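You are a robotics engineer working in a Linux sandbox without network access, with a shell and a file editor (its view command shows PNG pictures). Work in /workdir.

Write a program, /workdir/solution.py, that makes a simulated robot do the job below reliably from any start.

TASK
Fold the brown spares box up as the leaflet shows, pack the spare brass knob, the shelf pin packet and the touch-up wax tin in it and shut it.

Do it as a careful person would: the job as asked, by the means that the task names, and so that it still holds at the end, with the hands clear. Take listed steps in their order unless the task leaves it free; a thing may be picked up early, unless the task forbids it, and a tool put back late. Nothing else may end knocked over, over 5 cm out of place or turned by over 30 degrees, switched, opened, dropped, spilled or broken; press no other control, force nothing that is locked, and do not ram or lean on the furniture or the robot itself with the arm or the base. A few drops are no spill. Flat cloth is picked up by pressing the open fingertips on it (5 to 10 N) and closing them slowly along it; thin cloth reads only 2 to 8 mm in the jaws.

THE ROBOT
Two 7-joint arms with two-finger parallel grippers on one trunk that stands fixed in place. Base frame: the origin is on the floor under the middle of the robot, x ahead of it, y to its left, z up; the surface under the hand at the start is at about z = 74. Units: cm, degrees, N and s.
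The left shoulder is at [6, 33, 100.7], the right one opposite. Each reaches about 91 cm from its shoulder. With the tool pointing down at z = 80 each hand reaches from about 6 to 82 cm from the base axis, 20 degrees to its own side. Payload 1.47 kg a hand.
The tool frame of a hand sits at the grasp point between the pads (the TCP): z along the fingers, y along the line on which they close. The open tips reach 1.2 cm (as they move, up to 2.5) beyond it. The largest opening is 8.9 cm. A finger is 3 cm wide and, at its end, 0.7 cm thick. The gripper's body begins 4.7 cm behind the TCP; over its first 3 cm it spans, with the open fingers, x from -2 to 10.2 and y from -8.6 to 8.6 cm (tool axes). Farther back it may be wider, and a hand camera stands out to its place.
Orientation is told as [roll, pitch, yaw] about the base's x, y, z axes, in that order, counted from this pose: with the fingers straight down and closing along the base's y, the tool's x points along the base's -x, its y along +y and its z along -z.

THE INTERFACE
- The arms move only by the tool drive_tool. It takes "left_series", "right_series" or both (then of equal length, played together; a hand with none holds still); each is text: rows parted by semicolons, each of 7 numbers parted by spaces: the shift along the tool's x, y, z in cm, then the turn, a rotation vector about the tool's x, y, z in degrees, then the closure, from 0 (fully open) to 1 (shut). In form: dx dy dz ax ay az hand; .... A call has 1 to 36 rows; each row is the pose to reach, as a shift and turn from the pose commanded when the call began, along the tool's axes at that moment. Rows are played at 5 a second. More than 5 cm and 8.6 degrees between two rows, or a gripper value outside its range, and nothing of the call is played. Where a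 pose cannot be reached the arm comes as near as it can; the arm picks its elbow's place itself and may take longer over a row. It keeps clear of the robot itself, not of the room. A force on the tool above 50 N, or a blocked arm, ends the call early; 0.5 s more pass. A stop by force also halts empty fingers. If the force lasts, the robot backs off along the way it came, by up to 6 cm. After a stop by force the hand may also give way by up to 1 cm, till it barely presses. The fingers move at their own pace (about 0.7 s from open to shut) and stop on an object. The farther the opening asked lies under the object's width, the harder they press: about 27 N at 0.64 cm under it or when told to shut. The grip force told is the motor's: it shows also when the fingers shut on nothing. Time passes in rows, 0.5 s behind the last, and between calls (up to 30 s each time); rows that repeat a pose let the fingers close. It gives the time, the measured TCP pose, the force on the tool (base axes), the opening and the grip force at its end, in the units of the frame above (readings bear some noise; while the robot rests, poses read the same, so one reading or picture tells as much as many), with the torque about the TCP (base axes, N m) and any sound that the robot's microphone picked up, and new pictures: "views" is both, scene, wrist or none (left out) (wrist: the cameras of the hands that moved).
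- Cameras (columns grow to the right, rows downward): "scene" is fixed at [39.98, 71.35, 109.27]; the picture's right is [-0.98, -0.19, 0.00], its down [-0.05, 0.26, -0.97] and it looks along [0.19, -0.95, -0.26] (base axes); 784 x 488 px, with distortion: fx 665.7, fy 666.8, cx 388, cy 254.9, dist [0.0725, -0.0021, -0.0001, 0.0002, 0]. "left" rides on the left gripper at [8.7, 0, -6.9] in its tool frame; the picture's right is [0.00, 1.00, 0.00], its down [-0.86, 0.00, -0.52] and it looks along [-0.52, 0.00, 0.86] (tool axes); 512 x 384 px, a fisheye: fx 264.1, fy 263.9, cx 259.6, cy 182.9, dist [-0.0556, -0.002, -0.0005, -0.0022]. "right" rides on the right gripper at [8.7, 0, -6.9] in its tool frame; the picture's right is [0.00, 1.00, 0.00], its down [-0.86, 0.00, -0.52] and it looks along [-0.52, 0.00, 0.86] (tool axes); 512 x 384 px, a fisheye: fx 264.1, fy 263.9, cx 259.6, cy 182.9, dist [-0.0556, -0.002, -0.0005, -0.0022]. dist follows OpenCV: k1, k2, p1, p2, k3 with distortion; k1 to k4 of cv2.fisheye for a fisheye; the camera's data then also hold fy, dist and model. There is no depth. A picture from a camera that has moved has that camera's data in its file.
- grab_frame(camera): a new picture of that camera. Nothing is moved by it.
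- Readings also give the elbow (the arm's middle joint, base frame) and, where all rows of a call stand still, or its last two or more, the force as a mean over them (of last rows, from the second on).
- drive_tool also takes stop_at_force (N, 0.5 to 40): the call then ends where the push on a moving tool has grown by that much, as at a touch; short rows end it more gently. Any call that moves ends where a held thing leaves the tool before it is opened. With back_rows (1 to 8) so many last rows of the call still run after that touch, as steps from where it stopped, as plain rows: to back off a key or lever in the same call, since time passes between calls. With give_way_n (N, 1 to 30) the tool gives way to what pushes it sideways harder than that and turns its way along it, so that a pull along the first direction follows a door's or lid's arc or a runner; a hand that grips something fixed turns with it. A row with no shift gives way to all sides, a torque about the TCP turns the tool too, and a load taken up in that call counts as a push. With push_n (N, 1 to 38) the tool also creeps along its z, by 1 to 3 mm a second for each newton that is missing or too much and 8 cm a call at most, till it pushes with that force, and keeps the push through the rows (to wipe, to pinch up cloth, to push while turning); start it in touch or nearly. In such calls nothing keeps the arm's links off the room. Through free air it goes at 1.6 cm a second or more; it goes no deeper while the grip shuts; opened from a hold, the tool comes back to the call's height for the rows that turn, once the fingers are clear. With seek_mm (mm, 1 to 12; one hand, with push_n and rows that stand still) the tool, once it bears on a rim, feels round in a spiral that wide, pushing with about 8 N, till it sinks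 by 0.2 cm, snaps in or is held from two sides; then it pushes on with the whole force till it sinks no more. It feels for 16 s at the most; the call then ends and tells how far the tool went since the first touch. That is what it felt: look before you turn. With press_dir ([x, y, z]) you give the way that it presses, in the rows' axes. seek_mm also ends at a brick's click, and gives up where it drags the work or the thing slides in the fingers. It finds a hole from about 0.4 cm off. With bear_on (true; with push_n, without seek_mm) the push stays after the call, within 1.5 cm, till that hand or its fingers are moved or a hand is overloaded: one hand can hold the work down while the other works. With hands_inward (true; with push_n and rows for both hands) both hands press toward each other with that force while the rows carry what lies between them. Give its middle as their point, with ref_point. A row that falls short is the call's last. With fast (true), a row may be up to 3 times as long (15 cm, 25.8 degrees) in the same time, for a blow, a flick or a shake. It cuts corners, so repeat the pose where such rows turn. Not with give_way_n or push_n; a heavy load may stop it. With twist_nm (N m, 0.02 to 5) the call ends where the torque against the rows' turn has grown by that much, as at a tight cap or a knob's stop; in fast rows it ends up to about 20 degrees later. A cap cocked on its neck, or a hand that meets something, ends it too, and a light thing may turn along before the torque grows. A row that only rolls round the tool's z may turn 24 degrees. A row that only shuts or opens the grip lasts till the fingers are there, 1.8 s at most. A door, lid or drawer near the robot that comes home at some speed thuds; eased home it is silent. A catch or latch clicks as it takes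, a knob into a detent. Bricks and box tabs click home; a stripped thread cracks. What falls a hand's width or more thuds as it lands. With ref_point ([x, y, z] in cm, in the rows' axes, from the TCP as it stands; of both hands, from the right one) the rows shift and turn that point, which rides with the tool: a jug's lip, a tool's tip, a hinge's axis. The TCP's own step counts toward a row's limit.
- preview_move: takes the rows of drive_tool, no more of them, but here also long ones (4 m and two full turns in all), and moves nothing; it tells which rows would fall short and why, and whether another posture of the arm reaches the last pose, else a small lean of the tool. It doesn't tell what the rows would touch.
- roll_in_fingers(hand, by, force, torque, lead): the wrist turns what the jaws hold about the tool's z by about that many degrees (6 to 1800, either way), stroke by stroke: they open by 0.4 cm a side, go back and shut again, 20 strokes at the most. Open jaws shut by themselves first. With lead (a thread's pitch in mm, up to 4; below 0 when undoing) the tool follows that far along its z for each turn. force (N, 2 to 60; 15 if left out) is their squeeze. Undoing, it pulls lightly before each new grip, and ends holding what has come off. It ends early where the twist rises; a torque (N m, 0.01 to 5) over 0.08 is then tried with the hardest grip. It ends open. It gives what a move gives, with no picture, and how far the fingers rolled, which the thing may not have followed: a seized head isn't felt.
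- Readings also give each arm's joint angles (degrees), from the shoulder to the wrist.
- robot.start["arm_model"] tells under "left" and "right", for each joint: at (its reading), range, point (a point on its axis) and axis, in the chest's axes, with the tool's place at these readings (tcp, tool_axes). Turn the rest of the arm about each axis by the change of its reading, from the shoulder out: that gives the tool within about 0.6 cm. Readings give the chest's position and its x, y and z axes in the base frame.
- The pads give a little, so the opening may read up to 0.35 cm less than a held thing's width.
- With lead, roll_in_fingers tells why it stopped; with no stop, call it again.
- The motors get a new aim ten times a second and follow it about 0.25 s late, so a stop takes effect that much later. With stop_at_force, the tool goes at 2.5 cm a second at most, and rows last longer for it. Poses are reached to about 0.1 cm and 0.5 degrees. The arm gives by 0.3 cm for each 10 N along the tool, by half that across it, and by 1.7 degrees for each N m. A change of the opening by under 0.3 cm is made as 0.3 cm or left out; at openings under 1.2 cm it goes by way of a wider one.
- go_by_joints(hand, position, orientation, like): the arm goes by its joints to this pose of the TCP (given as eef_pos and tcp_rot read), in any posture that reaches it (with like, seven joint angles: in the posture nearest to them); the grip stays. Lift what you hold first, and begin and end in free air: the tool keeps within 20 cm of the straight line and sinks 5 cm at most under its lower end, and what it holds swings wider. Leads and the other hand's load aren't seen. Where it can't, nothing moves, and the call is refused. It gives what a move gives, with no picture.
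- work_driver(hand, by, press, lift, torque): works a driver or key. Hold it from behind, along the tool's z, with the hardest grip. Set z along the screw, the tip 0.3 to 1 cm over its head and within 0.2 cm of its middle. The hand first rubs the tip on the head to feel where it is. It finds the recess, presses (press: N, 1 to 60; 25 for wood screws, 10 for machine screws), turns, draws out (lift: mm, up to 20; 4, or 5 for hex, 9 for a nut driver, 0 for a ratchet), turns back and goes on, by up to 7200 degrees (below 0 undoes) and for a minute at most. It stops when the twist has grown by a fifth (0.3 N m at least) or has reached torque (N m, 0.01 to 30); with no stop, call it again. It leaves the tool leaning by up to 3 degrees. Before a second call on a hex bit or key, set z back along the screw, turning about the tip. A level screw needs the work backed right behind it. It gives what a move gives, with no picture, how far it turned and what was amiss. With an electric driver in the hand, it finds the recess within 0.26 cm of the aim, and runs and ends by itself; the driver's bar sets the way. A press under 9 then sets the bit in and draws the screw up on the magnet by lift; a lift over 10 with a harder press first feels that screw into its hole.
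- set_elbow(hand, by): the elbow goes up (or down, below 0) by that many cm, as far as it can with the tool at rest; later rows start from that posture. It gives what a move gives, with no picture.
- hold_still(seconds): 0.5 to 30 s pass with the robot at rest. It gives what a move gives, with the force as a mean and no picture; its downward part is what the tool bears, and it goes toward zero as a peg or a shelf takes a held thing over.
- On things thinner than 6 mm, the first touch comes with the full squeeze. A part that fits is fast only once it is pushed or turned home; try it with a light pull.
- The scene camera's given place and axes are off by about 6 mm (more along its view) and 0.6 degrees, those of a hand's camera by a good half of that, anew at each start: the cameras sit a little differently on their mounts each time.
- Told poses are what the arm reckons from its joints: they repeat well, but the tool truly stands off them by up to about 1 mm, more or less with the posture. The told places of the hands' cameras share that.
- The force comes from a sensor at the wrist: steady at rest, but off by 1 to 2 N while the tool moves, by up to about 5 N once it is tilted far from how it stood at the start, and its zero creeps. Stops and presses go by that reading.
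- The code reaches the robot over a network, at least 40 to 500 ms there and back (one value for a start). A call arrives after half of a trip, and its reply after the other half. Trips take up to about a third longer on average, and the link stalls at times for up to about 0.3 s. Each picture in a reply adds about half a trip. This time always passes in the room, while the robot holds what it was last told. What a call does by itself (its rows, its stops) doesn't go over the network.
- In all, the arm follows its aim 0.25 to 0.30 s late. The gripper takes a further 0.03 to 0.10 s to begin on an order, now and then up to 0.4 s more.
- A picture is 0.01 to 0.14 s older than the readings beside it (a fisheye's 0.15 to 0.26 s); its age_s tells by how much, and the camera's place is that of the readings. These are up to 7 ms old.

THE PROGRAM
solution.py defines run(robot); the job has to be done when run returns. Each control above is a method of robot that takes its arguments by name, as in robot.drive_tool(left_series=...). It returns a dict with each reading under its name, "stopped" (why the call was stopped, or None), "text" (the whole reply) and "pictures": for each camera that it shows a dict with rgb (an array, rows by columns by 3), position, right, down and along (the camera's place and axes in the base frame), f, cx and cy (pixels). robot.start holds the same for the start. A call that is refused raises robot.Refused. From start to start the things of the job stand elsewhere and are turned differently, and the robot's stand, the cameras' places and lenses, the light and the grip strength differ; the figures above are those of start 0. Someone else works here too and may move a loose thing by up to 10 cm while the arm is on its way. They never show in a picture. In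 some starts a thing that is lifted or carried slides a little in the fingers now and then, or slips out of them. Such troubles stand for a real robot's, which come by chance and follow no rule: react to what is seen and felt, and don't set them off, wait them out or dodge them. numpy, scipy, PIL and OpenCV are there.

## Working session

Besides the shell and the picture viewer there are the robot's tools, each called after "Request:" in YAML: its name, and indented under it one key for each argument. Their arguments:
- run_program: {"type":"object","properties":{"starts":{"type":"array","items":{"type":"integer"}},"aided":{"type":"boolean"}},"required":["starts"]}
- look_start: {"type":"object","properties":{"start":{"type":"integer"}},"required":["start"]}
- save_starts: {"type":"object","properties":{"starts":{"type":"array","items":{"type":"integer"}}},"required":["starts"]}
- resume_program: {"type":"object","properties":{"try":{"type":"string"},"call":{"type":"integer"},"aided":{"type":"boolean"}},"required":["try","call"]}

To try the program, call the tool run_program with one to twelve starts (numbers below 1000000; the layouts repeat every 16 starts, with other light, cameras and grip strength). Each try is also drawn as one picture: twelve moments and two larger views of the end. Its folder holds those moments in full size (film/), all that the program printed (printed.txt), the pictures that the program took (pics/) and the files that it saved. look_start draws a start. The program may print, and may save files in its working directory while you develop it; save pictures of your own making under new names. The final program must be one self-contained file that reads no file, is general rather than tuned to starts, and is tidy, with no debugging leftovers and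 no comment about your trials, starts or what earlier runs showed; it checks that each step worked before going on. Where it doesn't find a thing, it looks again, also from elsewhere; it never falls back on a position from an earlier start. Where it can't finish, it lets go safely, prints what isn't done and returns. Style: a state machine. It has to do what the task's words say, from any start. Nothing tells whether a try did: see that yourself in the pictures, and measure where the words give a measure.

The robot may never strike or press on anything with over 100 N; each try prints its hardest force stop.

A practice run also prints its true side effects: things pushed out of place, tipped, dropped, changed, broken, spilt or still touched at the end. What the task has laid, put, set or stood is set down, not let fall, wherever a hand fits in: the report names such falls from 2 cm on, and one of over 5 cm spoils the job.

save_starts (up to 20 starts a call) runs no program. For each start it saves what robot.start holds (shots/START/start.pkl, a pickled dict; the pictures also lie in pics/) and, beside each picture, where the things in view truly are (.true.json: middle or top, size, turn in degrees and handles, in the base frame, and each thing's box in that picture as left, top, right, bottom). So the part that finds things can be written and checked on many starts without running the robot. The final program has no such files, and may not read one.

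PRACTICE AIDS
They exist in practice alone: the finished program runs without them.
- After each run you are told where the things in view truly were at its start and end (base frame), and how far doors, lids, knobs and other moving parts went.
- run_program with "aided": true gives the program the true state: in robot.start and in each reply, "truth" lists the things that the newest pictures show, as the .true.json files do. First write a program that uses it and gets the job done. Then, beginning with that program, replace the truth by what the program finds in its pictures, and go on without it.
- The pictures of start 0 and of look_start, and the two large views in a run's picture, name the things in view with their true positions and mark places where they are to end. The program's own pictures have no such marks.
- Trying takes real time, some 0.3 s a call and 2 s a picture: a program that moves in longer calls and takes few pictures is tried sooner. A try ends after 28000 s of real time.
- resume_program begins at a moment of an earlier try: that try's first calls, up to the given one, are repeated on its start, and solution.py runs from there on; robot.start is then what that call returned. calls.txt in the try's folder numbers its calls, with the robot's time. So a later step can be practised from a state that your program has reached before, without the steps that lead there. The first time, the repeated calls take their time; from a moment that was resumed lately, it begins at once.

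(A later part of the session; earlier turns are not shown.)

```bash
cd /workdir && sed -n 481,924p src/5_job.py
```

```text
        self.move('left', [self.astride(12, 6), self.astride(7, 6)])
        self.work('left', self.astride(1.9, 6), step=1.2)

    def roll_front(self):
        """One finger rolls the inner wall over the ears, then the jaws pinch it to the front wall."""
        inner = finger_toward(attitude(180), Y)

        def by_back(y, z, lean, gap):
            return self.box.pose([0, y, z], attitude(180, lean), gap, inner, dy=0.3 * inner)

        def by_pad(beta, along, lean):
            y, z = front_point(90, beta, along, 68)
            y, z = (y - 0.2, z - 0.15) if beta < 145 else (y, z - 0.3)
            gap = (y - FRONT_HINGE + 0.18) * cos(lean) + max(0, -sin(lean)) * (WALL_TOP - z)
            return self.box.pose([0, y, z], attitude(180, lean), 6 if beta < 110 else gap, inner)

        def by_outer(y, z):
            return self.box.pose([0, y, z], attitude(180, 40), 5.6, -inner)

        self.hold_back_ears()
        self.move('left', by_back(-17.5, 9, 32, 0))
        self.see('front wall', 'wall top')
        upright, bent = self.fold['front wall'] > 80, self.fold['wall top'] + self.fold['inner wall'] - 6
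        sprung = [dict(zip(ROLL + SIDES, (*angles, 81, 81))) for angles in ((53, 43, 67), (52, 25, 10))]
        self.will_bend(dict(zip(ROLL, (90, 75, 104))), *sprung)
        if upright and bent > 140:
            self.straddle_wall()
            return 'seat_tabs'
        if bent > 60:
            self.move('left', [by_outer(-14, 7), by_outer(-14, 3)])
            self.work('left', by_outer(-7.5, 3), step=0.6)
        else:
            self.move('left', by_back(-16.5, 5, 32, 0))
            raising = [(wall, 0, 2.9, 0) for wall in (35, 45, 55, 65)] + [(82, 15, 3.5, 6.5), (88, 30, 3.8, 6.5)]
            self.work('left', [by_back(*front_point(wall, max(bent, beta), along), 32, gap)
                               for wall, beta, along, gap in raising], step=0.8)
            rolling = ((90, 55, 28), (90, 78, 22), (88, 100, 15))
            self.work('left', [by_back(*front_point(wall, max(bent, beta), 4), lean, 6.5)
                               for wall, beta, lean in rolling] + [by_pad(105, 3.9, 12)], step=0.35, turn_step=3)
        self.log('roll', self.force('left'), truth=1)
        self.work('left', [by_pad(beta, 3.85, lean) for beta, lean in ((120, 6), (135, 0), (148, -6), (158, -12))],
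                  step=0.3, turn_step=3)
        for station in ((167, 3.75, -12), (174, 3.6, -12), (180, 3.5, -12), (186, 3.4, -8)):
            self.work('left', [by_pad(*station)] * 2, step=0.3, turn_step=3)
        self.log('rolled', self.force('left'), self.tip('left', inner), self.arms.measured('left').gap, self.arms.reply['left_gripper_force'], truth=1)
        return 'seat_tabs'

    def seat_tabs(self):
        """Pinches the double wall flat and strokes down it, which starts the tabs into their slots."""
        self.stroke_wall(*self.pinch_wall())
        return 'lock_front'

    def pinch_wall(self):
        for z, gap in ((1.9, 0.55), (1.3, 0)):
            self.work('left', [self.astride(z, 1.4)] + [self.astride(z, gap)] * 4, turn_step=3)
            self.log('pinch', self.force('left'), self.tip('left'), self.arms.measured('left').gap, self.arms.reply['left_gripper_force'], truth=1)
            if 0.6 < self.arms.measured('left').gap < 1.04:
                return z, gap
        raise Setback('the inner wall did not come flat to the front wall')

    def stroke_wall(self, z, gap):
        self.work('left', self.astride(z - 0.8, gap), step=0.2)
        self.log('stroke', self.force('left'), self.tip('left'), self.arms.clicks, truth=1)
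        self.work('left', [self.astride(z - 0.6, 3)] * 2)
        self.arms.rise('left', WALL_TOP + 1.5)

    def lock_front(self):
        """Presses on the wall top till the inner wall's two tabs have clicked home."""
        self.move('left', [self.box.pose([0, -6.75, WALL_TOP + z], attitude(180)) for z in (1.5, 1.5, 1.5, 0.5)])
        for force in (8, 16, 26):
            self.push('left', -Z, force, rows=8)
            self.log('lock', force, self.force('left'), self.tip('left'), self.arms.clicks)
            if self.arms.clicks >= 2 and force > 10:
                break
        self.arms.rise('left', 12)
        if self.arms.clicks < 2:
            if self.grip:
                return 'free_wall_top'
            raise Setback('the tabs did not click home')
        self.know(dict.fromkeys(ROLL + SIDES + EARS, 90))
        self.let_go()
        self.park('right', attitude(-90, -20), OPEN)
        self.move('left', self.box.pose([0, -3, 13], attitude(90, 26), 7))
        self.see()
        return 'raise_back'

    def free_wall_top(self):
        """A wall top that rests on the side walls keeps the tabs from their slots. While the left
        fingers keep the double wall pinched, the right ones ease the sides apart by the back ears."""
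        def at(z, gap):
            return self.box.pose([0, 6.9, z], attitude(90, -18), gap)

        self.straddle_wall()
        pinch = self.pinch_wall()
        self.grip = None
        self.move('right', [at(6.5, 7.9)] + [at(6.5, 2)] * 3, step=0.8)
        self.work('right', at(2.8, 2), step=0.8)
        for gap in (3.8, 4.4, 4.8, 5.2, 2):
            self.work('right', [at(2.8, gap)] * 3)
            self.log('spread', gap, self.arms.measured('right').gap, self.force('right'), truth=1)
        self.move('right', at(11, 2), step=1.5)
        self.stroke_wall(*pinch)
        return 'lock_front'

    # ---- leaflet steps 6 and 7: the back wall, the lid's wings and its flap

    def hold_tray(self):
        self.hold('left', -1, attitude(90, 26), 7)

    def look_at_lid(self, *panels):
        self.move('right', self.box.pose([0, 20, 24], attitude(-90, -15), OPEN))
        self.see(*panels)

    def raise_back(self):
        def under(a):
            r = np.interp(a, [6, 8, 13, 30, 60], [21.2, 20.5, 19.5, 17.5, 16])
            return self.edge_pose(BACK, BACK_HINGE + r * cos(a) + 0.15 * sin(a), 0.15 + r * sin(a),
                                  np.interp(a, [6, 8], [40, 48]))

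        self.hold_tray()
        if self.fold['back wall'] < 20:
            self.move('right', self.box.pose([0, 22, 14], attitude(-90), OPEN))
            self.see()
        hinge, along, _ = lid_axes(self.fold['back wall'], self.fold['lid'])
        self.will_bend({'back wall': 44})
        self.lift_edge('right', BACK, BACK_HINGE, FLAP_EDGE, (hinge + (FLAP_EDGE - LID_HINGE) * along)[2], 4)
        angles = [*np.linspace(6.3, 8, 6), *np.linspace(11, 98, 22)]
        self.work('right', [under(a) for a in angles], step=1.2, turn_step=4)
        self.arms.wait(5)
        self.work('right', [under(a) for a in np.linspace(98, 50, 8)], step=2)
        self.move('right', [self.edge_pose(BACK, 25, 13, 48), self.edge_pose(BACK, 27, 24, 40)])
        self.look_at_lid('lid')
        self.expect('back wall', 30)
        return 'crease_wings'

    def crease_wings(self):
        self.hold_tray()
        for sx in (FAR, NEAR):
            name = wing_name(sx)
            if self.fold[name] < 36:
                self.will_bend({name: 53})
                self.twist_wing(sx)
                self.look_at_lid()
                self.expect(name, 36)
        return 'crease_flap'

    def twist_wing(self, sx):
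        """Takes a wing by its faces and turns it about its crease."""
        hinge, along, inward = lid_axes(self.fold['back wall'] + self.fold['lid'] + 9, 3)

        def at(a, gap, back=0.0, slant=17):
            out = cos(a) * sx * X + sin(a) * inward
            R = tool_axes(sx * (sin(slant) * along - cos(slant) * out), -(cos(slant) * along + sin(slant) * out))
            return self.box.pose(hinge + sx * WING_HINGE * X + (9.4 + back) * along + 2.4 * out, R)._replace(gap=gap)

        self.move('right', [at(0, OPEN, 9, 0), at(0, OPEN, 3)])
        self.move('right', at(0, OPEN))
        self.work('right', [at(0, gap) for gap in (7, 5, 3, 1.5, 0, 0)] + [at(a, 0) for a in np.linspace(5, 105, 21)])
        self.move('right', [at(a, 0) for a in np.linspace(98, 55, 7)]
                  + [at(55, 3), at(55, 3), at(55, 3, 4), at(40, 3, 10, 0)])

    def crease_flap(self):
        """Takes the lid's flap by its faces and turns it about its crease."""
        rest = self.fold['back wall'] + self.fold['lid'] + 2

        def at(wall, a, gap, back=0.0):
            hinge, along, inward = lid_axes(wall, 3)
            out = cos(a) * along + sin(a) * inward
            R = tool_axes(sin(15) * out - cos(15) * X, -cos(15) * out - sin(15) * X)
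            return self.box.pose(hinge + LID_LENGTH * along + (1.2 + back) * out, R)._replace(gap=gap)

        self.hold_tray()
        self.will_bend({'lid flap': 48})
        self.move('right', at(rest + 7, 0, OPEN, 5))
        self.move('right', at(rest, 0, OPEN))
        self.work('right', [at(rest, 0, gap) for gap in (7, 5, 3, 1.5, 0, 0)]
                  + [at(rest - 0.1 * a, a, 0) for a in np.linspace(5, 98, 21)])
        self.move('right', [at(rest, a, 0) for a in np.linspace(92, 55, 7)]
                  + [at(rest, 55, 3), at(rest, 55, 3), at(rest, 55, 3, 7)])
        self.look_at_lid()
        self.expect('lid flap', 30)
        self.park('right', attitude(-90, -25), OPEN)
        self.let_go()
        self.folded = True
        return 'pack'

    # ---- packing

    def pack(self):
        """Packs the next spare; one that leaves the fingers no room has to wait for its neighbour."""
        waiting = [name for name in SPARES if name not in self.packed]
        if not waiting:
            self.arms.rise('left', 11)
            self.park('left', attitude(45, 28), 0)
            return 'close_wings'
        name = next((name for name in waiting if name not in self.eyes.spares
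                     or self.plan_grasp(name, self.eyes.spares[name]).room > 0), waiting[0])
        self.look_for(name)
        if not self.is_packed(name):
            grasp = self.pick(name)
            try:
                self.see()
                self.set_down(name, grasp, in_box=not grasp.nod)
            except Setback:
                if self.holding():
                    self.set_down(name, grasp, in_box=False)
                raise
            self.look_for(name)
        if self.is_packed(name):
            self.packed.append(name)
        elif len(self.grasps[name]) > 4:
            raise Setback(f'the {name} is not in the box')
        return 'pack'

    def is_packed(self, name):
        """In its spot, which is clear of the flap and the wings; after many tries, anywhere in the box."""
        place = self.box.from_base(self.eyes.spares[name].origin)[:2]
        inside = np.all(np.abs(place) < [SIDE_HINGE, EAR_HINGE]) and len(self.grasps[name]) > 3
        return inside or np.linalg.norm(place - SPARES[name].spot) < 1.3

    def plan_grasp(self, name, place):
        """How the hand is best turned to take a spare: with room for the fingers, and straight
        down where the arm reaches that far."""
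        spare = SPARES[name]
        around = [footprint(frame, *SPARES[other][:2]) for other, frame in self.eyes.spares.items() if other != name]
        around += [footprint(self.eyes.dish, *DISH, hollow=True)] if self.eyes.dish else []
        around = np.vstack(around + [footprint(self.box, 2 * SIDE_HINGE + 0.5, 2 * BACK_HINGE + 0.5, hollow=True)])
        away = np.degrees(np.arctan2(*(place.origin - SHOULDER['left'])[1::-1]))
        if spare.width < spare.length:
            ways = [(place.yaw + 90 * k, spare[1 - k % 2]) for k in range(4)]
        else:
            ways = [(heading, spare.width) for heading in range(0, 360, 10)]
        choices = []
        for (heading, width), nod in product(ways, (0, 12, 24, 36, 45)):
            R, half = turn(Z, heading) @ attitude(0, 0, -nod), width / 2 + 2
            room = clearance(around, Frame(place.x, place.y, heading), (-FINGER_HALF, FINGER_HALF), (-half, half))
            twist = abs(wrap(heading - away + 40))
            cost = (max(0, wrist_reach('left', place.origin - R[:, 2], R) - self.REACH) + nod / 60 + (nod > 0) / 2
                    + twist / 400 + 5 * (twist > 115) + (width - spare.width) / 5 - min(room, 0.8)
                    + sum(abs(wrap(heading - tried.heading, 180)) < 25 for tried in self.grasps[name]) / 3)
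            choices.append((cost, Grasp(R, heading, nod, width, room)))
        return min(choices, key=lambda choice: choice[0])[1]

    def over(self, place, grasp, z, gap):
        return Frame(place.x, place.y, 0).pose(z * Z, grasp.R, gap)

    def look_for(self, name):
        """Looks where a spare was last seen, and then around the table."""
        places = [self.eyes.spares.get(name), self.eyes.dish]
        places += [Frame(*self.box.to_base([x, y, 0])[:2], 0)
                   for x, y in ((0, -16), (0, -2), (12, -24), (-12, -28), (0, -40))]
        for k, place in enumerate(filter(None, places)):
            if k or np.linalg.norm(self.arms.tip('left') - place.origin - 11 * Z) > 3:
                if self.arms.tip('left')[2] < TABLE_Z + 10:
                    self.arms.rise('left', 11)
                self.move('left', self.over(place, self.plan_grasp(name, place), 18 if k else 12, OPEN))
            if name in self.eyes.find_spares(self.eyes.view('left')):
                self.log('found', name, self.eyes.spares[name])
                return
        raise Setback(f'the {name} was not found')

    def holding(self):
        return self.arms.aim['left'].gap < 0.6 < self.arms.measured('left').gap - 0.3

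    def pick(self, name):
        """Brings the fingers over a spare till it shows where they are, and takes it up."""
        arms = self.arms
        for _ in range(4):
            place = self.eyes.spares[name]
            grasp = self.plan_grasp(name, place)
            slant = FINGER_HALF * sin(grasp.nod)
            self.move('left', self.over(place, grasp, 6.3 + slant, OPEN))
            if name not in self.eyes.find_spares(self.eyes.view('left')):
                self.look_for(name)
            elif np.linalg.norm(self.eyes.spares[name].origin - place.origin) < 0.8:
                break
        place, low, opening = self.eyes.spares[name], DISH_FLOOR + 0.15 + slant, grasp.width + 1.7
        self.log('pick', name, place, grasp[1:])
        self.grasps[name].append(grasp)
        self.move('left', self.over(place, grasp, 5.6 + slant, opening))
        if arms.drive({'left': self.over(place, grasp, low, opening)}, step=0.5, stop_at_force=4):
            low = arms.tip('left')[2] - TABLE_Z + 0.15
            if low - slant > SPARES[name].height - 0.2:
                raise Setback(f'the fingers met something beside the {name}')
        closing = [self.over(place, grasp, low, gap) for gap in grasp.width + np.array([1.2, 0.6, 0])]
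        self.work('left', closing + [closing[-1]._replace(gap=0.4)] * 3)
        self.log('grip', low, arms.measured('left').gap, arms.reply['left_gripper_force'], self.force('left'))
        lift = 0.3 + max([2.0] + [SPARES[other].height for other in SPARES if other not in self.packed + [name]])
        self.work('left', arms.shifted('left', lift * Z), step=0.8, carrying=True)
        if not self.holding():
            raise Setback(f'the {name} is not in the fingers')
        return grasp

    def set_down(self, name, grasp, in_box):
        """Carries a spare low over the table and sets it into its spot in the box; or else in front
        of the box, where it can be taken again from straight above."""
        spare, arms, held = SPARES[name], self.arms, self.arms.aim['left']
        R = self.box.axes.T @ held.R if grasp.nod else attitude(spare.hand_yaw)
        low, clear = 0.15 + FINGER_HALF * sin(grasp.nod), WALL_TOP + 1
        (_, y, z), porch = self.tip('left'), (spare.spot[0], -13.5)
        spot = spare.spot if in_box else porch

        def at(place, z):
            return self.box.pose([*place, z], R, grasp.width)._replace(gap=held.gap)

        height = z if y < -11 else max(z, clear + low)
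        way = [arms.shifted('left', (height - z) * Z)]
        way += [at(porch, height)] if y < -11 or not in_box else []
        way += [at(porch, clear + low)] if y < -11 and in_box else []
        way += [at(spot, clear + low)] if in_box else []
        try:
            self.work('left', way, step=2.5, carrying=True)
            arms.drive({'left': at(spot, low + CARD * in_box - 0.2)}, step=0.45, stop_at_force=3.5, carrying=True)
        finally:
            self.eyes.spares[name] = Frame(*arms.tip('left')[:2], 0)
        self.log('set', self.tip('left'), self.force('left'), arms.measured('left').gap)
        if not self.holding():
            raise Setback(f'the {name} slipped out of the fingers')
        if in_box and self.tip('left')[2] > 2.2:
            arms.rise('left', clear + low + 1)
            raise Setback(f'the {name} met something on its way into the box')
        gap = arms.measured('left').gap
        self.work('left', [arms.shifted('left', 0 * Z, gap + more) for more in (0, 0.6, 1.2, 1.5)])
        self.work('left', arms.shifted('left', 5 * Z), step=1.7)
        self.move('left', arms.shifted('left', (11 - self.tip('left')[2]) * Z, OPEN))

    # ---- leaflet step 8: shutting the lid

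    def lid_hand(self, back, lid, along, slope, gap=OPEN, off=0.0):
        """The right hand with one fingertip on the lid's back and the other beside the far wing."""
        hinge, u, inward = lid_axes(back, lid)
        roll = np.degrees(np.arcsin(2.5 / (gap + 0.2)))
        R = tool_axes(np.array([0, cos(slope), -sin(slope)]),
                      cos(roll) * np.array([0, -sin(slope), -cos(slope)]) + sin(roll) * X)
        finger = finger_toward(R, X)
        return self.box.pose(hinge + along * u - (CARD / 2 + off) * inward - 2.2 * X, R, gap, finger,
                             -FINGER_HALF, 0.2 * finger)

    def close_wings(self):
        """Brings the lid over the tray, and lowers it with both wings pressed inside the side walls."""
        def stop_hand(x, y, z):
            R = attitude(0, 28)
            return self.box.pose([x, y, z], R, dy=SHUT_HALF * finger_toward(R, Y))

        def wing_hand(slope, x):
            hinge, along, inward = lid_axes(90, 90 - slope)
            return self.box.pose(hinge + 8.5 * along + 2 * inward + x * X, attitude(0, 25, 12), dx=-FINGER_HALF)

        def both(slopes, xs, gaps):
            stations = np.column_stack(np.broadcast_arrays(slopes, xs, gaps))
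            self.arms.work({'left': [wing_hand(a, x) for a, x, _ in stations],
                            'right': [self.lid_hand(90, 90 - a, 10, a, gap) for a, _, gap in stations]})
            self.log('lid', stations[-1], self.force('left'), self.force('right'), truth=1)

        if self.fold['lid'] > 52:
            return 'tuck_flap'
        self.move('left', stop_hand(-2, -11, 12))
        self.see('back wall')
        back, lid = self.fold['back wall'], self.fold['lid']
        self.will_bend({'back wall': 90, 'lid': 62}, {'back wall': 50, 'lid': 22})
        self.move('left', stop_hand(-2, -8.5, 4.5))
        self.work('left', stop_hand(-2, -7.4, 4.5), step=0.4)
        self.move('right', [self.lid_hand(back + 11, lid, 24, 35, off=3), self.lid_hand(back - 2, lid, 18, 50, off=3),
                            self.lid_hand(back - 2, lid, 11.8, 50, off=2)])
        raising = np.linspace((back, lid, 11.8), (90, max(11, lid), 10.9), 8)
        self.work('right', [self.lid_hand(*station, 50) for station in raising], step=1.2)
        self.work('right', [self.lid_hand(90, a, along, min(50, 90 - a))
                            for a, along in np.linspace((max(11, lid), 10.9), (44, 10), 8)], step=0.8)
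        self.work('left', stop_hand(-2, -9.5, 4.5), step=0.5)
        self.move('left', [stop_hand(10, -12, 8), wing_hand(46, 12)])
        both(46, np.linspace(11, 7.9, 7), np.linspace(OPEN, 5.9, 7))
        for x, gap in ((7.5, 5.3), (7.3, 4.9)):
            both([46] * 3, x, gap)
            both(np.linspace(44, 35, 6), x, gap)
            if self.force('right')[2] < 7:
                break
        else:
            raise Setback('a wing stands on its side wall')
        both(np.linspace(33, 25, 5), np.linspace(x, 7.6, 5), np.linspace(gap, 5.6, 5))
        both(25, np.linspace(8, 11, 6), np.linspace(6.1, OPEN, 6))
        self.arms.travel({'left': self.arms.shifted('left', self.box.axes @ [0, -5, 8]),
                          'right': self.arms.shifted('right', self.box.axes @ [0, 4, 6])})
        self.know(dict.fromkeys(WINGS, 88))
        self.will_bend({'lid': 62}, {'back wall': 50, 'lid': 22, **dict.fromkeys(WINGS, 53)})
        from_the_side = self.eyes.view('left')
        self.move('left', self.box.pose([0, -15, 15], attitude(90, 30), OPEN))
        self.see(also=[from_the_side])
        self.expect('lid', 52)
        return 'tuck_flap'

    def tuck_flap(self):
        """Bends the flap in and lowers the lid, while the right fingers back the box."""
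        def backing(y, z):
            return self.box.pose([0, y, z], attitude(90, -28), 7, dx=-FINGER_HALF)

        def straddle(slope, flap, off=0.0, lift=0.0):
            hinge, along, inward = lid_axes(90, 90 - slope)
            down, inside = cos(flap) * along + sin(flap) * inward, cos(flap) * inward - sin(flap) * along
            on_lid = hinge + 10.3 * along - (CARD / 2 + lift) * inward
            on_flap = hinge + LID_LENGTH * along + 2.4 * down - CARD / 2 * inside
            span = on_lid - on_flap
            R = tool_axes(-X, np.cross(unit(span), X))
            finger = finger_toward(R, -span)
            gap = np.linalg.norm(span) - 0.2
            return self.box.pose(on_flap + (0.15 - off) * R[:, 2], R, gap, finger, dy=0.1 * finger)

        def bend_in(first, last):
            bending = np.linspace((slope, first, 0, 1.5), (max(13, slope - 4), last, 0, 0), 12)
            self.work('left', [straddle(*station) for station in bending], step=0.6)
            self.log('folded', self.force('left'), self.force('right'), truth=1)
            self.work('left', [straddle(a, last) for a in np.linspace(bending[-1, 0], 13, 10)], step=0.6)
            self.log('in', self.force('left'), self.force('right'), truth=1)
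            return self.force('left')[2] < 8

        slope = 90 - self.fold['lid']
        self.know({'lid flap': 88})
        self.will_bend({'lid': 90}, {'lid flap': 15}, {'lid': 90 - slope, 'lid flap': 48})
        self.move('right', backing(11, 12))
        self.move('right', backing(9.5, 4.2))
        self.work('right', backing(BACK_HINGE + 0.05, 4.2), step=0.4)
        if slope > 9:
            self.move('left', straddle(slope, 45, 4, 1.5))
            self.move('left', straddle(slope, 45, 0.5, 1.5))
            if not (bend_in(45, 118) or bend_in(118, 135)):
                raise Setback('the flap stands on the front wall')
            self.work('left', [straddle(13, 85), straddle(13, 85, 4)], step=1)
        self.move('left', self.box.pose([0, -5.8, 10.5], attitude(90)))
        self.work('left', self.box.pose([0, -5.8, WALL_TOP + 0.3], attitude(90)), step=0.6)
        self.push('left', -Z, 12, rows=8)
        self.log('pressed', self.force('left'), self.force('right'), self.tip('left'), truth=1)
        self.work('right', backing(9.5, 4.2), step=0.5)
        self.arms.rise('left', 12)
        self.move('right', backing(13, 14))
        self.move('left', self.box.pose([0, -12, 14], attitude(90, 30), OPEN))
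        self.see()
        self.expect('lid', 85)
        self.expect('lid flap', 60)
        self.park('left')
        self.park('right')
        return None


def run(robot):
    Job(robot).run()
```

```bash
cd /workdir && cat src/4a_fit.py src/4b_eyes.py
```

```text
# ---------------------------------------------------------------- pictures and the box's edges

def disc(size):
    return cv2.getStructuringElement(cv2.MORPH_ELLIPSE, (size, size))


def without_specks(mask, size):
    return cv2.morphologyEx(mask.astype(np.uint8), cv2.MORPH_OPEN, disc(size))


def sample(image, pixels):
    """An image's values at pixels that come as an array of rows by columns by 2."""
    return cv2.remap(image, pixels.astype(np.float32), None, cv2.INTER_LINEAR, borderValue=0)


class Picture:
    """A picture of a hand's fisheye camera. `mount` corrects the camera's told place and axes."""

    def __init__(self, hand, data, mount):
        self.hand, self.mount, self.rgb = hand, mount, data['rgb']
        self.told = np.array(data['position']), np.array([data['right'], data['down'], data['along']])
        self.focal, self.centre = np.array([data['f'], data['fy']]), np.array([data['cx'], data['cy']])
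        self.lens = [*data['dist'][::-1], 1]
        red, green, blue = np.log(cv2.GaussianBlur(self.rgb.astype(np.float32), (0, 0), 0.8) + 12).transpose(2, 0, 1)
        self.tone = np.dstack([(red + green + blue) / 3, 1.5 * (red - green), 1.5 * (green - blue)])
        tint = np.dstack([red - green, green - blue])
        self.tint = tint - np.median(tint[red - blue > 0.3], axis=0)       # against the table and the card
        warmth = self.tint.sum(axis=2)
        dark = without_specks(self.rgb.max(axis=2) < np.where(warmth < -0.2, 62, 36), 7)
        self.lit = 1 - cv2.dilate(dark, disc(7)).astype(np.float32)
        self.usable = 1 - cv2.dilate(dark | without_specks(warmth < -0.3, 7), disc(9)).astype(np.float32)

    def camera(self, mount=None):
        mount = self.mount if mount is None else mount
        position, axes = self.told
        return position + mount[:3] @ axes, Rotation.from_rotvec(mount[3:], degrees=True).as_matrix() @ axes

    def project(self, points, mount=None):
        position, axes = self.camera(mount)
        ray = (points - position) @ axes.T
        off = np.linalg.norm(ray[..., :2], axis=-1, keepdims=True) + 1e-9
        angle = np.arctan2(off, ray[..., 2:])
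        radius = np.where(angle < 1.15, angle * np.polyval(self.lens, angle ** 2), 3)
        return self.centre + self.focal * radius * ray[..., :2] / off

    def from_above(self, image, corner, size, cell, height):
        """The image as seen straight from above on a level; rows run along y, columns along x."""
        x, y = np.meshgrid(*(corner[k] + cell * np.arange(size) for k in (0, 1)))
        return sample(image, self.project(np.dstack([x, y, np.full_like(x, TABLE_Z + height)])))


class Edges:
    """Points along those edges of the folded blank that a picture can show."""

    def __init__(self, picture, box, fold, names=PANELS, spacing=0.5):
        placed, eye = place_panels(box, fold), picture.camera()[0]
        parts = [(name, *part) for name in names for part in self.lines(name, fold[name])]
        owners, points, along = [], [np.zeros((0, 3))], [np.zeros((0, 3))]
        for name, a, b, normals in parts:
            R, shift = placed[name]
            count = max(1, int(np.linalg.norm(b - a) / spacing))
            row = a + (b - a) * (np.arange(count)[:, None] + 0.5) / count
            row = row[(((eye - shift) @ R - row) @ np.array(normals).T).max(axis=1) > 0]
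            owners += [name] * len(row)
            points.append(row)
            along.append(np.tile(unit(b - a), (len(row), 1)))
        self.owners, self.flat, self.along = np.array(owners), np.vstack(points), np.vstack(along)
        self.keep(~self.hidden(placed, eye))

    @staticmethod
    def lines(name, angle):
        """Ends of a panel's edges on the flat blank, with the normals of the faces that meet there."""
        panel = PANELS[name]
        corners = np.pad(panel.outline, ((0, 0), (0, 1)))
        for k in panel.cut:
            a, b = corners[k], corners[(k + 1) % len(corners)]
            rim = np.cross(unit(b - a), Z)
            rim *= np.sign(rim @ (a - corners.mean(axis=0)))
            for face in (Z, -Z):
                yield a + CARD / 2 * face, b + CARD / 2 * face, (face, rim)
        if angle > 12:
            between = cos(angle / 2) * Z + sin(angle / 2) * panel.outward
            for offset in (CARD / 2 / cos(angle / 2) * between, -CARD / 2 * between):
                parent_face = cos(angle) * Z + sin(angle) * panel.outward
                faces = (between,) if offset[2] > 0 else (-Z, -parent_face)
                yield corners[0] + offset, corners[1] + offset, faces

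    def keep(self, chosen):
        self.owners, self.flat, self.along = self.owners[chosen], self.flat[chosen], self.along[chosen]

    def points(self, placed, step=0.0):
        points = self.flat + step * self.along
        for name in set(self.owners):
            mine, (R, shift) = self.owners == name, placed[name]
            points[mine] = points[mine] @ R.T + shift
        return points

    def hidden(self, placed, eye):
        points = self.points(placed)
        hidden = np.zeros(len(points), bool)
        for name, (R, shift) in placed.items():
            start, sight = (points - shift) @ R, (eye - points) @ R
            sight /= np.linalg.norm(sight, axis=1, keepdims=True)
            corners = PANELS[name].outline
            sides = np.roll(corners, -1, axis=0) - corners
            for level in (CARD / 2, -CARD / 2):
                way = (level - start[:, 2]) / (sight[:, 2] + 1e-9)
                hit = (start + way[:, None] * sight)[:, None, :2] - corners
                side = sides[:, 0] * hit[..., 1] - sides[:, 1] * hit[..., 0]
                hidden |= (way > 0.12) & ((side > 0).all(axis=1) | (side < 0).all(axis=1)) & (self.owners != name)
        return hidden

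    def profiles(self, picture, placed, offsets):
        """Keeps the points that fall on usable parts of the picture. Tells their pixels, the edges'
        normals there, and the picture's slope across each edge at these offsets from it."""
        pixels = picture.project(self.points(placed))
        along = picture.project(self.points(placed, 0.1)) - pixels
        length = np.linalg.norm(along, axis=1)
        chosen = (sample(picture.usable, pixels[:, None])[:, 0] > 0.99) & (length > 0.15) if len(pixels) else []
        self.keep(chosen)
        if not len(self.flat):
            return None
        pixels, along = pixels[chosen], along[chosen] / length[chosen, None]
        normals = along[:, ::-1] * [-1, 1]
        across = pixels[:, None] + offsets[:, None] * normals[:, None]
        slope = sum(side * sample(picture.tone, across + step * along[:, None] + side * normals[:, None])
                    for side in (-1, 1) for step in (-3, -1.5, 0, 1.5, 3)) / 10
        return pixels, normals, np.linalg.norm(slope, axis=2)


def clearness(slope):
    return 1 - 1 / (1 + (np.maximum(slope, 0) / 0.015) ** 2)


def edge_support(pictures, box, fold, names=PANELS):
    """For each stretch of picture that these panels' edges cross, how clear an edge is there.
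    The slope beside the edge is taken off, so that soft shadows do not count."""
    found, placed = [np.zeros(0)], place_panels(box, fold)
    offsets = np.array([-1.5, -0.75, 0, 0.75, 1.5, -6, -4, 4, 6])
    for picture in pictures:
        seen = Edges(picture, box, fold, names, 0.3).profiles(picture, placed, offsets)
        if seen:
            pixels, _, slope = seen
            distinct = np.unique(pixels // 5 @ [1, 1000], return_index=True)[1]
            found.append(clearness(slope[distinct, :5].max(axis=1) - slope[distinct, 5:].min(axis=1)))
    return np.concatenate(found)


def refine(pictures, box, fold, spread, blurs=(3.0, 1.5), mounts=None):
    """Fits the box's place, the panels' angles (`spread` tells how far each may be off) and, if
    asked, the cameras' mounts, by drawing the model's edges toward those in the pictures."""
    names, hands = list(spread), list(mounts or ())
    first = np.concatenate([[box.x, box.y, box.yaw], [fold[name] for name in names], np.zeros(6 * len(hands))])
    doubt = np.concatenate([[3, 3, 10], list(spread.values()), np.tile([0.3] * 3 + [0.4] * 3, len(hands))])
    offsets = np.arange(-10, 10.1, 0.5)

    def unpack(v):
        place, angles, corrections = np.split(v, [3, 3 + len(names)])
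        return (Frame(*place), Counter({**fold, **dict(zip(names, angles))}),
                dict(zip(hands, corrections.reshape(-1, 6))))

    values = first.copy()
    for blur in blurs:
        nudged = [unpack(values + 0.02 * step) for step in np.eye(len(values))]
        nudged = [(place_panels(b, f), m) for b, f, m in nudged]
        box, now, corrected = unpack(values)
        gains, peaks = [], []
        for picture in pictures:
            picture.mount = corrected.get(picture.hand, picture.mount)
            edges = Edges(picture, box, now)
            seen = edges.profiles(picture, place_panels(box, now), offsets)
            if seen:
                pixels, normals, slope = seen
                gains.append(np.column_stack([((picture.project(edges.points(placed), m.get(picture.hand)) - pixels)
                                               * normals).sum(axis=1) / 0.02 for placed, m in nudged]))
                top = (slope >= np.roll(slope, 1, axis=1)) & (slope > np.roll(slope, -1, axis=1))
                peaks.append(top * clearness(slope) * slope / (slope.max(axis=1, keepdims=True) + 1e-6))
        if not gains:
            break
        gain, peak, change = np.vstack(gains), np.vstack(peaks), np.zeros(len(values))
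        for width in np.geomspace(blur, blur / 2, 8):
            pull = peak * np.exp(-0.5 * ((offsets - (gain @ change)[:, None]) / width) ** 2)
            total = pull.sum(axis=1)
            weight = total / (total + 0.15) / 3 ** 2
            wanted = pull @ offsets / (total + 1e-9)
            change = np.linalg.solve((gain.T * weight) @ gain + np.diag(doubt ** -2.0),
                                     gain.T @ (weight * wanted) + (first - values) / doubt ** 2)
        values += change
    box, now, corrected = unpack(values)
    if mounts:
        mounts.update(corrected)
    return box, now


def search(pictures, box, fold, reach, turns, cell=0.25):
    """The places, within `reach` of the box and turned from it by one of `turns`, at which the
    model's level edges run along the most edges in the pictures; the best comes first."""
    window, margin = 2 * int(reach / cell) + 1, int(34 / cell)
    corner = box.origin[:2] - cell * (window // 2 + margin)
    scores = np.zeros((len(turns), window, window), np.float32)
    for picture in pictures:
        edges, placed, fields = Edges(picture, box, fold, spacing=0.8), place_panels(box, fold), {}
        points = edges.points(placed)
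        for point, along in zip(points - box.origin, edges.points(placed, 1) - points):
            if abs(along[2]) > 0.3:
                continue
            level = round(point[2] / 0.3) * 0.3 if point[2] < 6 else round(point[2])
            if level not in fields:
                tone, usable = (picture.from_above(image, corner, window + 2 * margin, cell, level)
                                for image in (picture.tone, picture.usable))
                slope = cv2.Sobel(tone, -1, 1, 0, scale=1 / 8) + 1j * cv2.Sobel(tone, -1, 0, 1, scale=1 / 8)
                field = (slope ** 2).sum(axis=2) / ((np.abs(slope) ** 2).sum(axis=2) + 0.02 ** 2)
                field *= cv2.erode(usable, disc(3))
                fields[level] = [cv2.GaussianBlur(part.copy(), (0, 0), 1) for part in (field.real, field.imag)]
            for score, angle in zip(scores, turns):
                spin = np.exp(1j * np.radians(angle))
                spot, normal = complex(*point[:2]) * spin / cell, (1j * complex(*along[:2]) * spin) ** 2
                row, column = margin + round(spot.imag), margin + round(spot.real)
                for field, part in zip(fields[level], (normal.real, normal.imag)):
                    score += float(part) * field[row:row + window, column:column + window]
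    tops = np.argwhere(scores == maximum_filter(scores, 5))
    tops = tops[np.argsort(-scores[tuple(tops.T)])[:3]]
    return [Frame(box.x + cell * (column - window // 2), box.y + cell * (row - window // 2), box.yaw + turns[k])
            for k, row, column in tops]


def borne_by(name):
    """A panel and all panels that hang on it."""
    return [name] + [other for child, panel in PANELS.items() if panel.parent == name for other in borne_by(child)]


def best_angles(pictures, box, fold, choices):
    """Out of these choices for some panels, the angles at which their edges are seen most clearly."""
    names = {borne for name in choices for borne in borne_by(name)}

    def score(angles):
        support = edge_support(pictures, box, Counter({**fold, **angles}), names)
        return (support - 0.5).sum() - 0.03 * sum(abs(angles[name] - fold[name]) for name in angles)

    return Counter({**fold, **max((dict(zip(choices, angles)) for angles in product(*choices.values())), key=score)})


def seek_angles(pictures, box, fold, panels, jointly=False):
    """Seeks these panels' angles anew, anywhere between flat and a little past the given ones."""
    most = {name: int(fold[name]) + 25 for name in panels}
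    if jointly:
        fold = best_angles(pictures, box, fold, {name: range(0, most[name], 5) for name in panels[:2]})
    for name in panels:
        fold = best_angles(pictures, box, fold, {name: range(0, most[name], 2)})
    return fold


def fit(pictures, box, fold, panels):
    """Fits the box, and the angles of `panels`, from about where they are."""
    spread = {name: 3.0 if name in panels else 2.0 for name in PANELS if fold[name] > 0 or name in panels}
    box, fitted = refine(pictures, box, fold, spread, (5.0, 3.5, 2.0))
    for name in panels:
        fitted = best_angles(pictures, box, fitted, {name: fitted[name] + np.arange(-9, 10, 1.5)})
    box, fitted = refine(pictures, box, fitted, spread, (2.0, 1.2))
    support = edge_support(pictures, box, fitted)
    return Fit(box, Counter({**fold, **{name: fitted[name] for name in panels}}),
               (support.sum() + 5) / (len(support) + 10), (support - 0.55).sum())


class Eyes:
    """Finds the box, the spares and what stands about them with the hands' cameras."""

    CORNER = np.array([15.0, -60.0])        # of the part of the room that is searched

    def __init__(self, robot):
        self.robot = robot
        self.mounts = {hand: np.zeros(6) for hand in HANDS}
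        self.table_edge = self.CORNER[0]
        self.obstacles = np.zeros((0, 3))
        self.dish = None
        self.spares = {}

    def view(self, hand):
        return Picture(hand, self.robot.grab_frame(camera=hand)['pictures'][hand], self.mounts[hand])

    def find_box(self, pictures, box, guesses, panels=(), reach=11, turns=24, least=0.58):
        """The box's place and its panels' angles. The first guess at the angles is the likeliest;
        the box is sought where it was, and then wherever it fits best."""
        def fits(place, jointly=False):
            sought = [seek_angles(pictures, place, guesses[0], panels, jointly)] if panels else []
            first, *others = (fit(pictures, place, fold, panels) for fold in guesses + sought)
            return [first._replace(score=first.score + 3)] + others

        found = fits(box)
        if max(trial.agreement for trial in found) < 0.8:
            places = search(pictures, box, guesses[0], reach, np.arange(-turns, turns + 1, 2))
            for place in places + [box] * (len(panels) > 1):
                found += fits(place, jointly=len(panels) > 1)
                if max(trial.agreement for trial in found) > 0.77:
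                    break
        best = max(found, key=lambda trial: trial.score)
        if best.agreement < least:
            raise Setback('the box was not found in the pictures')
        return best.box, best.fold

    def calibrate(self, pictures, box):
        """Corrects the cameras' mounts from pictures that show the flat blank from several sides."""
        mounts = dict(self.mounts)
        box, flat = refine(pictures, box, Counter(), {}, (6, 3, 1.5, 1.2), mounts)
        if edge_support(pictures, box, flat).mean() < 0.68:
            raise Setback('the pictures of the blank do not agree')
        self.mounts = mounts
        return box

    def map_table(self, pictures, box):
        """Finds the table's near edge, and the grey and white things on it: the dish and the leaflet."""
        cell, size = 0.5, 220
        steps, seen, foreign = [], 0, 0
        for picture in pictures:
            tone, tint, lit = (picture.from_above(image, self.CORNER, size, cell, 0.4)
                               for image in (picture.tone, picture.tint, picture.lit))
            shade = np.ma.array(tone[..., 0] + 2 * tint[..., 1], mask=lit < 0.99)[40:190]
            steps.append(shade[:, 4:] - shade[:, :-4])
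            seen, foreign = seen + (lit > 0.99), foreign + (lit > 0.99) * (tint[..., 1] < -0.14)
        steps, xs = np.ma.vstack(steps), self.CORNER[0] + cell * np.arange(size)
        step = np.ma.median(steps, axis=0).filled(0) * (steps.count(axis=0) > 30) * (xs[2:-2] < box.x)
        self.table_edge = xs[2:-2][step.argmax()] if step.max() > 0.15 else xs[2:-2][step != 0].min()
        rows, columns = np.nonzero(without_specks((foreign > 0) & (foreign == seen) & (xs > self.table_edge + 1), 4))
        self.obstacles = np.column_stack([xs[columns], self.CORNER[1] + cell * rows, np.full(len(rows), TABLE_Z)])

    def find_spares(self, picture):
        """Notes where the spares and their dish lie; tells which of the spares this picture shows."""
        cell, size, (eye, axes) = 0.125, 640, picture.camera()
        corner = eye[:2] + (eye[2] - TABLE_Z) * axes[2, :2] - cell * size / 2
        layers = np.dstack([picture.tint, picture.tone[..., 0], picture.lit])
        redness, yellowness, shade, lit = picture.from_above(layers, corner, size, cell, 1.6).transpose(2, 0, 1)
        brightness = np.exp(shade - np.median(shade[lit > 0.5]))

        def outlines(mask):
            mask = cv2.morphologyEx((mask & (shade > 3.2)).astype(np.uint8), cv2.MORPH_CLOSE, disc(5))
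            for contour in cv2.findContours(without_specks(mask, 5), cv2.RETR_EXTERNAL, cv2.CHAIN_APPROX_SIMPLE)[0]:
                hull = (corner + cell * cv2.convexHull(contour)[:, 0]).astype(np.float32)
                x, y = hull.mean(axis=0)
                if 0 < x - self.table_edge < 58 and abs(y) < 48:
                    yield hull

        for hull in outlines((redness + yellowness < -0.22) & (lit > 0.5)):
            middle, sides, yaw = oriented_box(hull)
            if np.abs(sides - DISH).max() < 1.5:
                self.dish = Frame(*middle, yaw)
        likeness = {'gold': yellowness / 0.5,
                    'green': np.minimum(-redness - 0.15, yellowness + 0.36) / 0.25,
                    'blue': -(redness / 2 + yellowness + 0.35) * brightness / 0.3}
        found = {}
        for name, spare in SPARES.items():
            best = 1.4
            for hull in (hull for least in (0.45, 0.6, 0.8, 1.1) for hull in outlines(likeness[spare.colour] > least)):
                sweep = (hull.mean(axis=0) - eye[:2]) / (eye[2] - TABLE_Z - 1)
                middle, sides, yaw = oriented_box(hull, sweep)
                misfit = np.abs(sides - [spare.length, spare.width]).max()
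                if misfit < best:
                    best, found[name] = misfit, Frame(*middle, yaw)
        self.spares.update(found)
        return found


def oriented_box(hull, sweep=(0, 0)):
    """Middle, length and width, and yaw of the rectangle round an outline, less the `sweep`
    by which a slanted view draws out a thing that has height."""
    middle, sides, yaw = cv2.minAreaRect(hull)
    sides = sides - np.abs(turn(Z, -yaw)[:2, :2] @ sweep)
    return (middle, sides, yaw) if sides[0] >= sides[1] else (middle, sides[::-1], yaw + 90)
```

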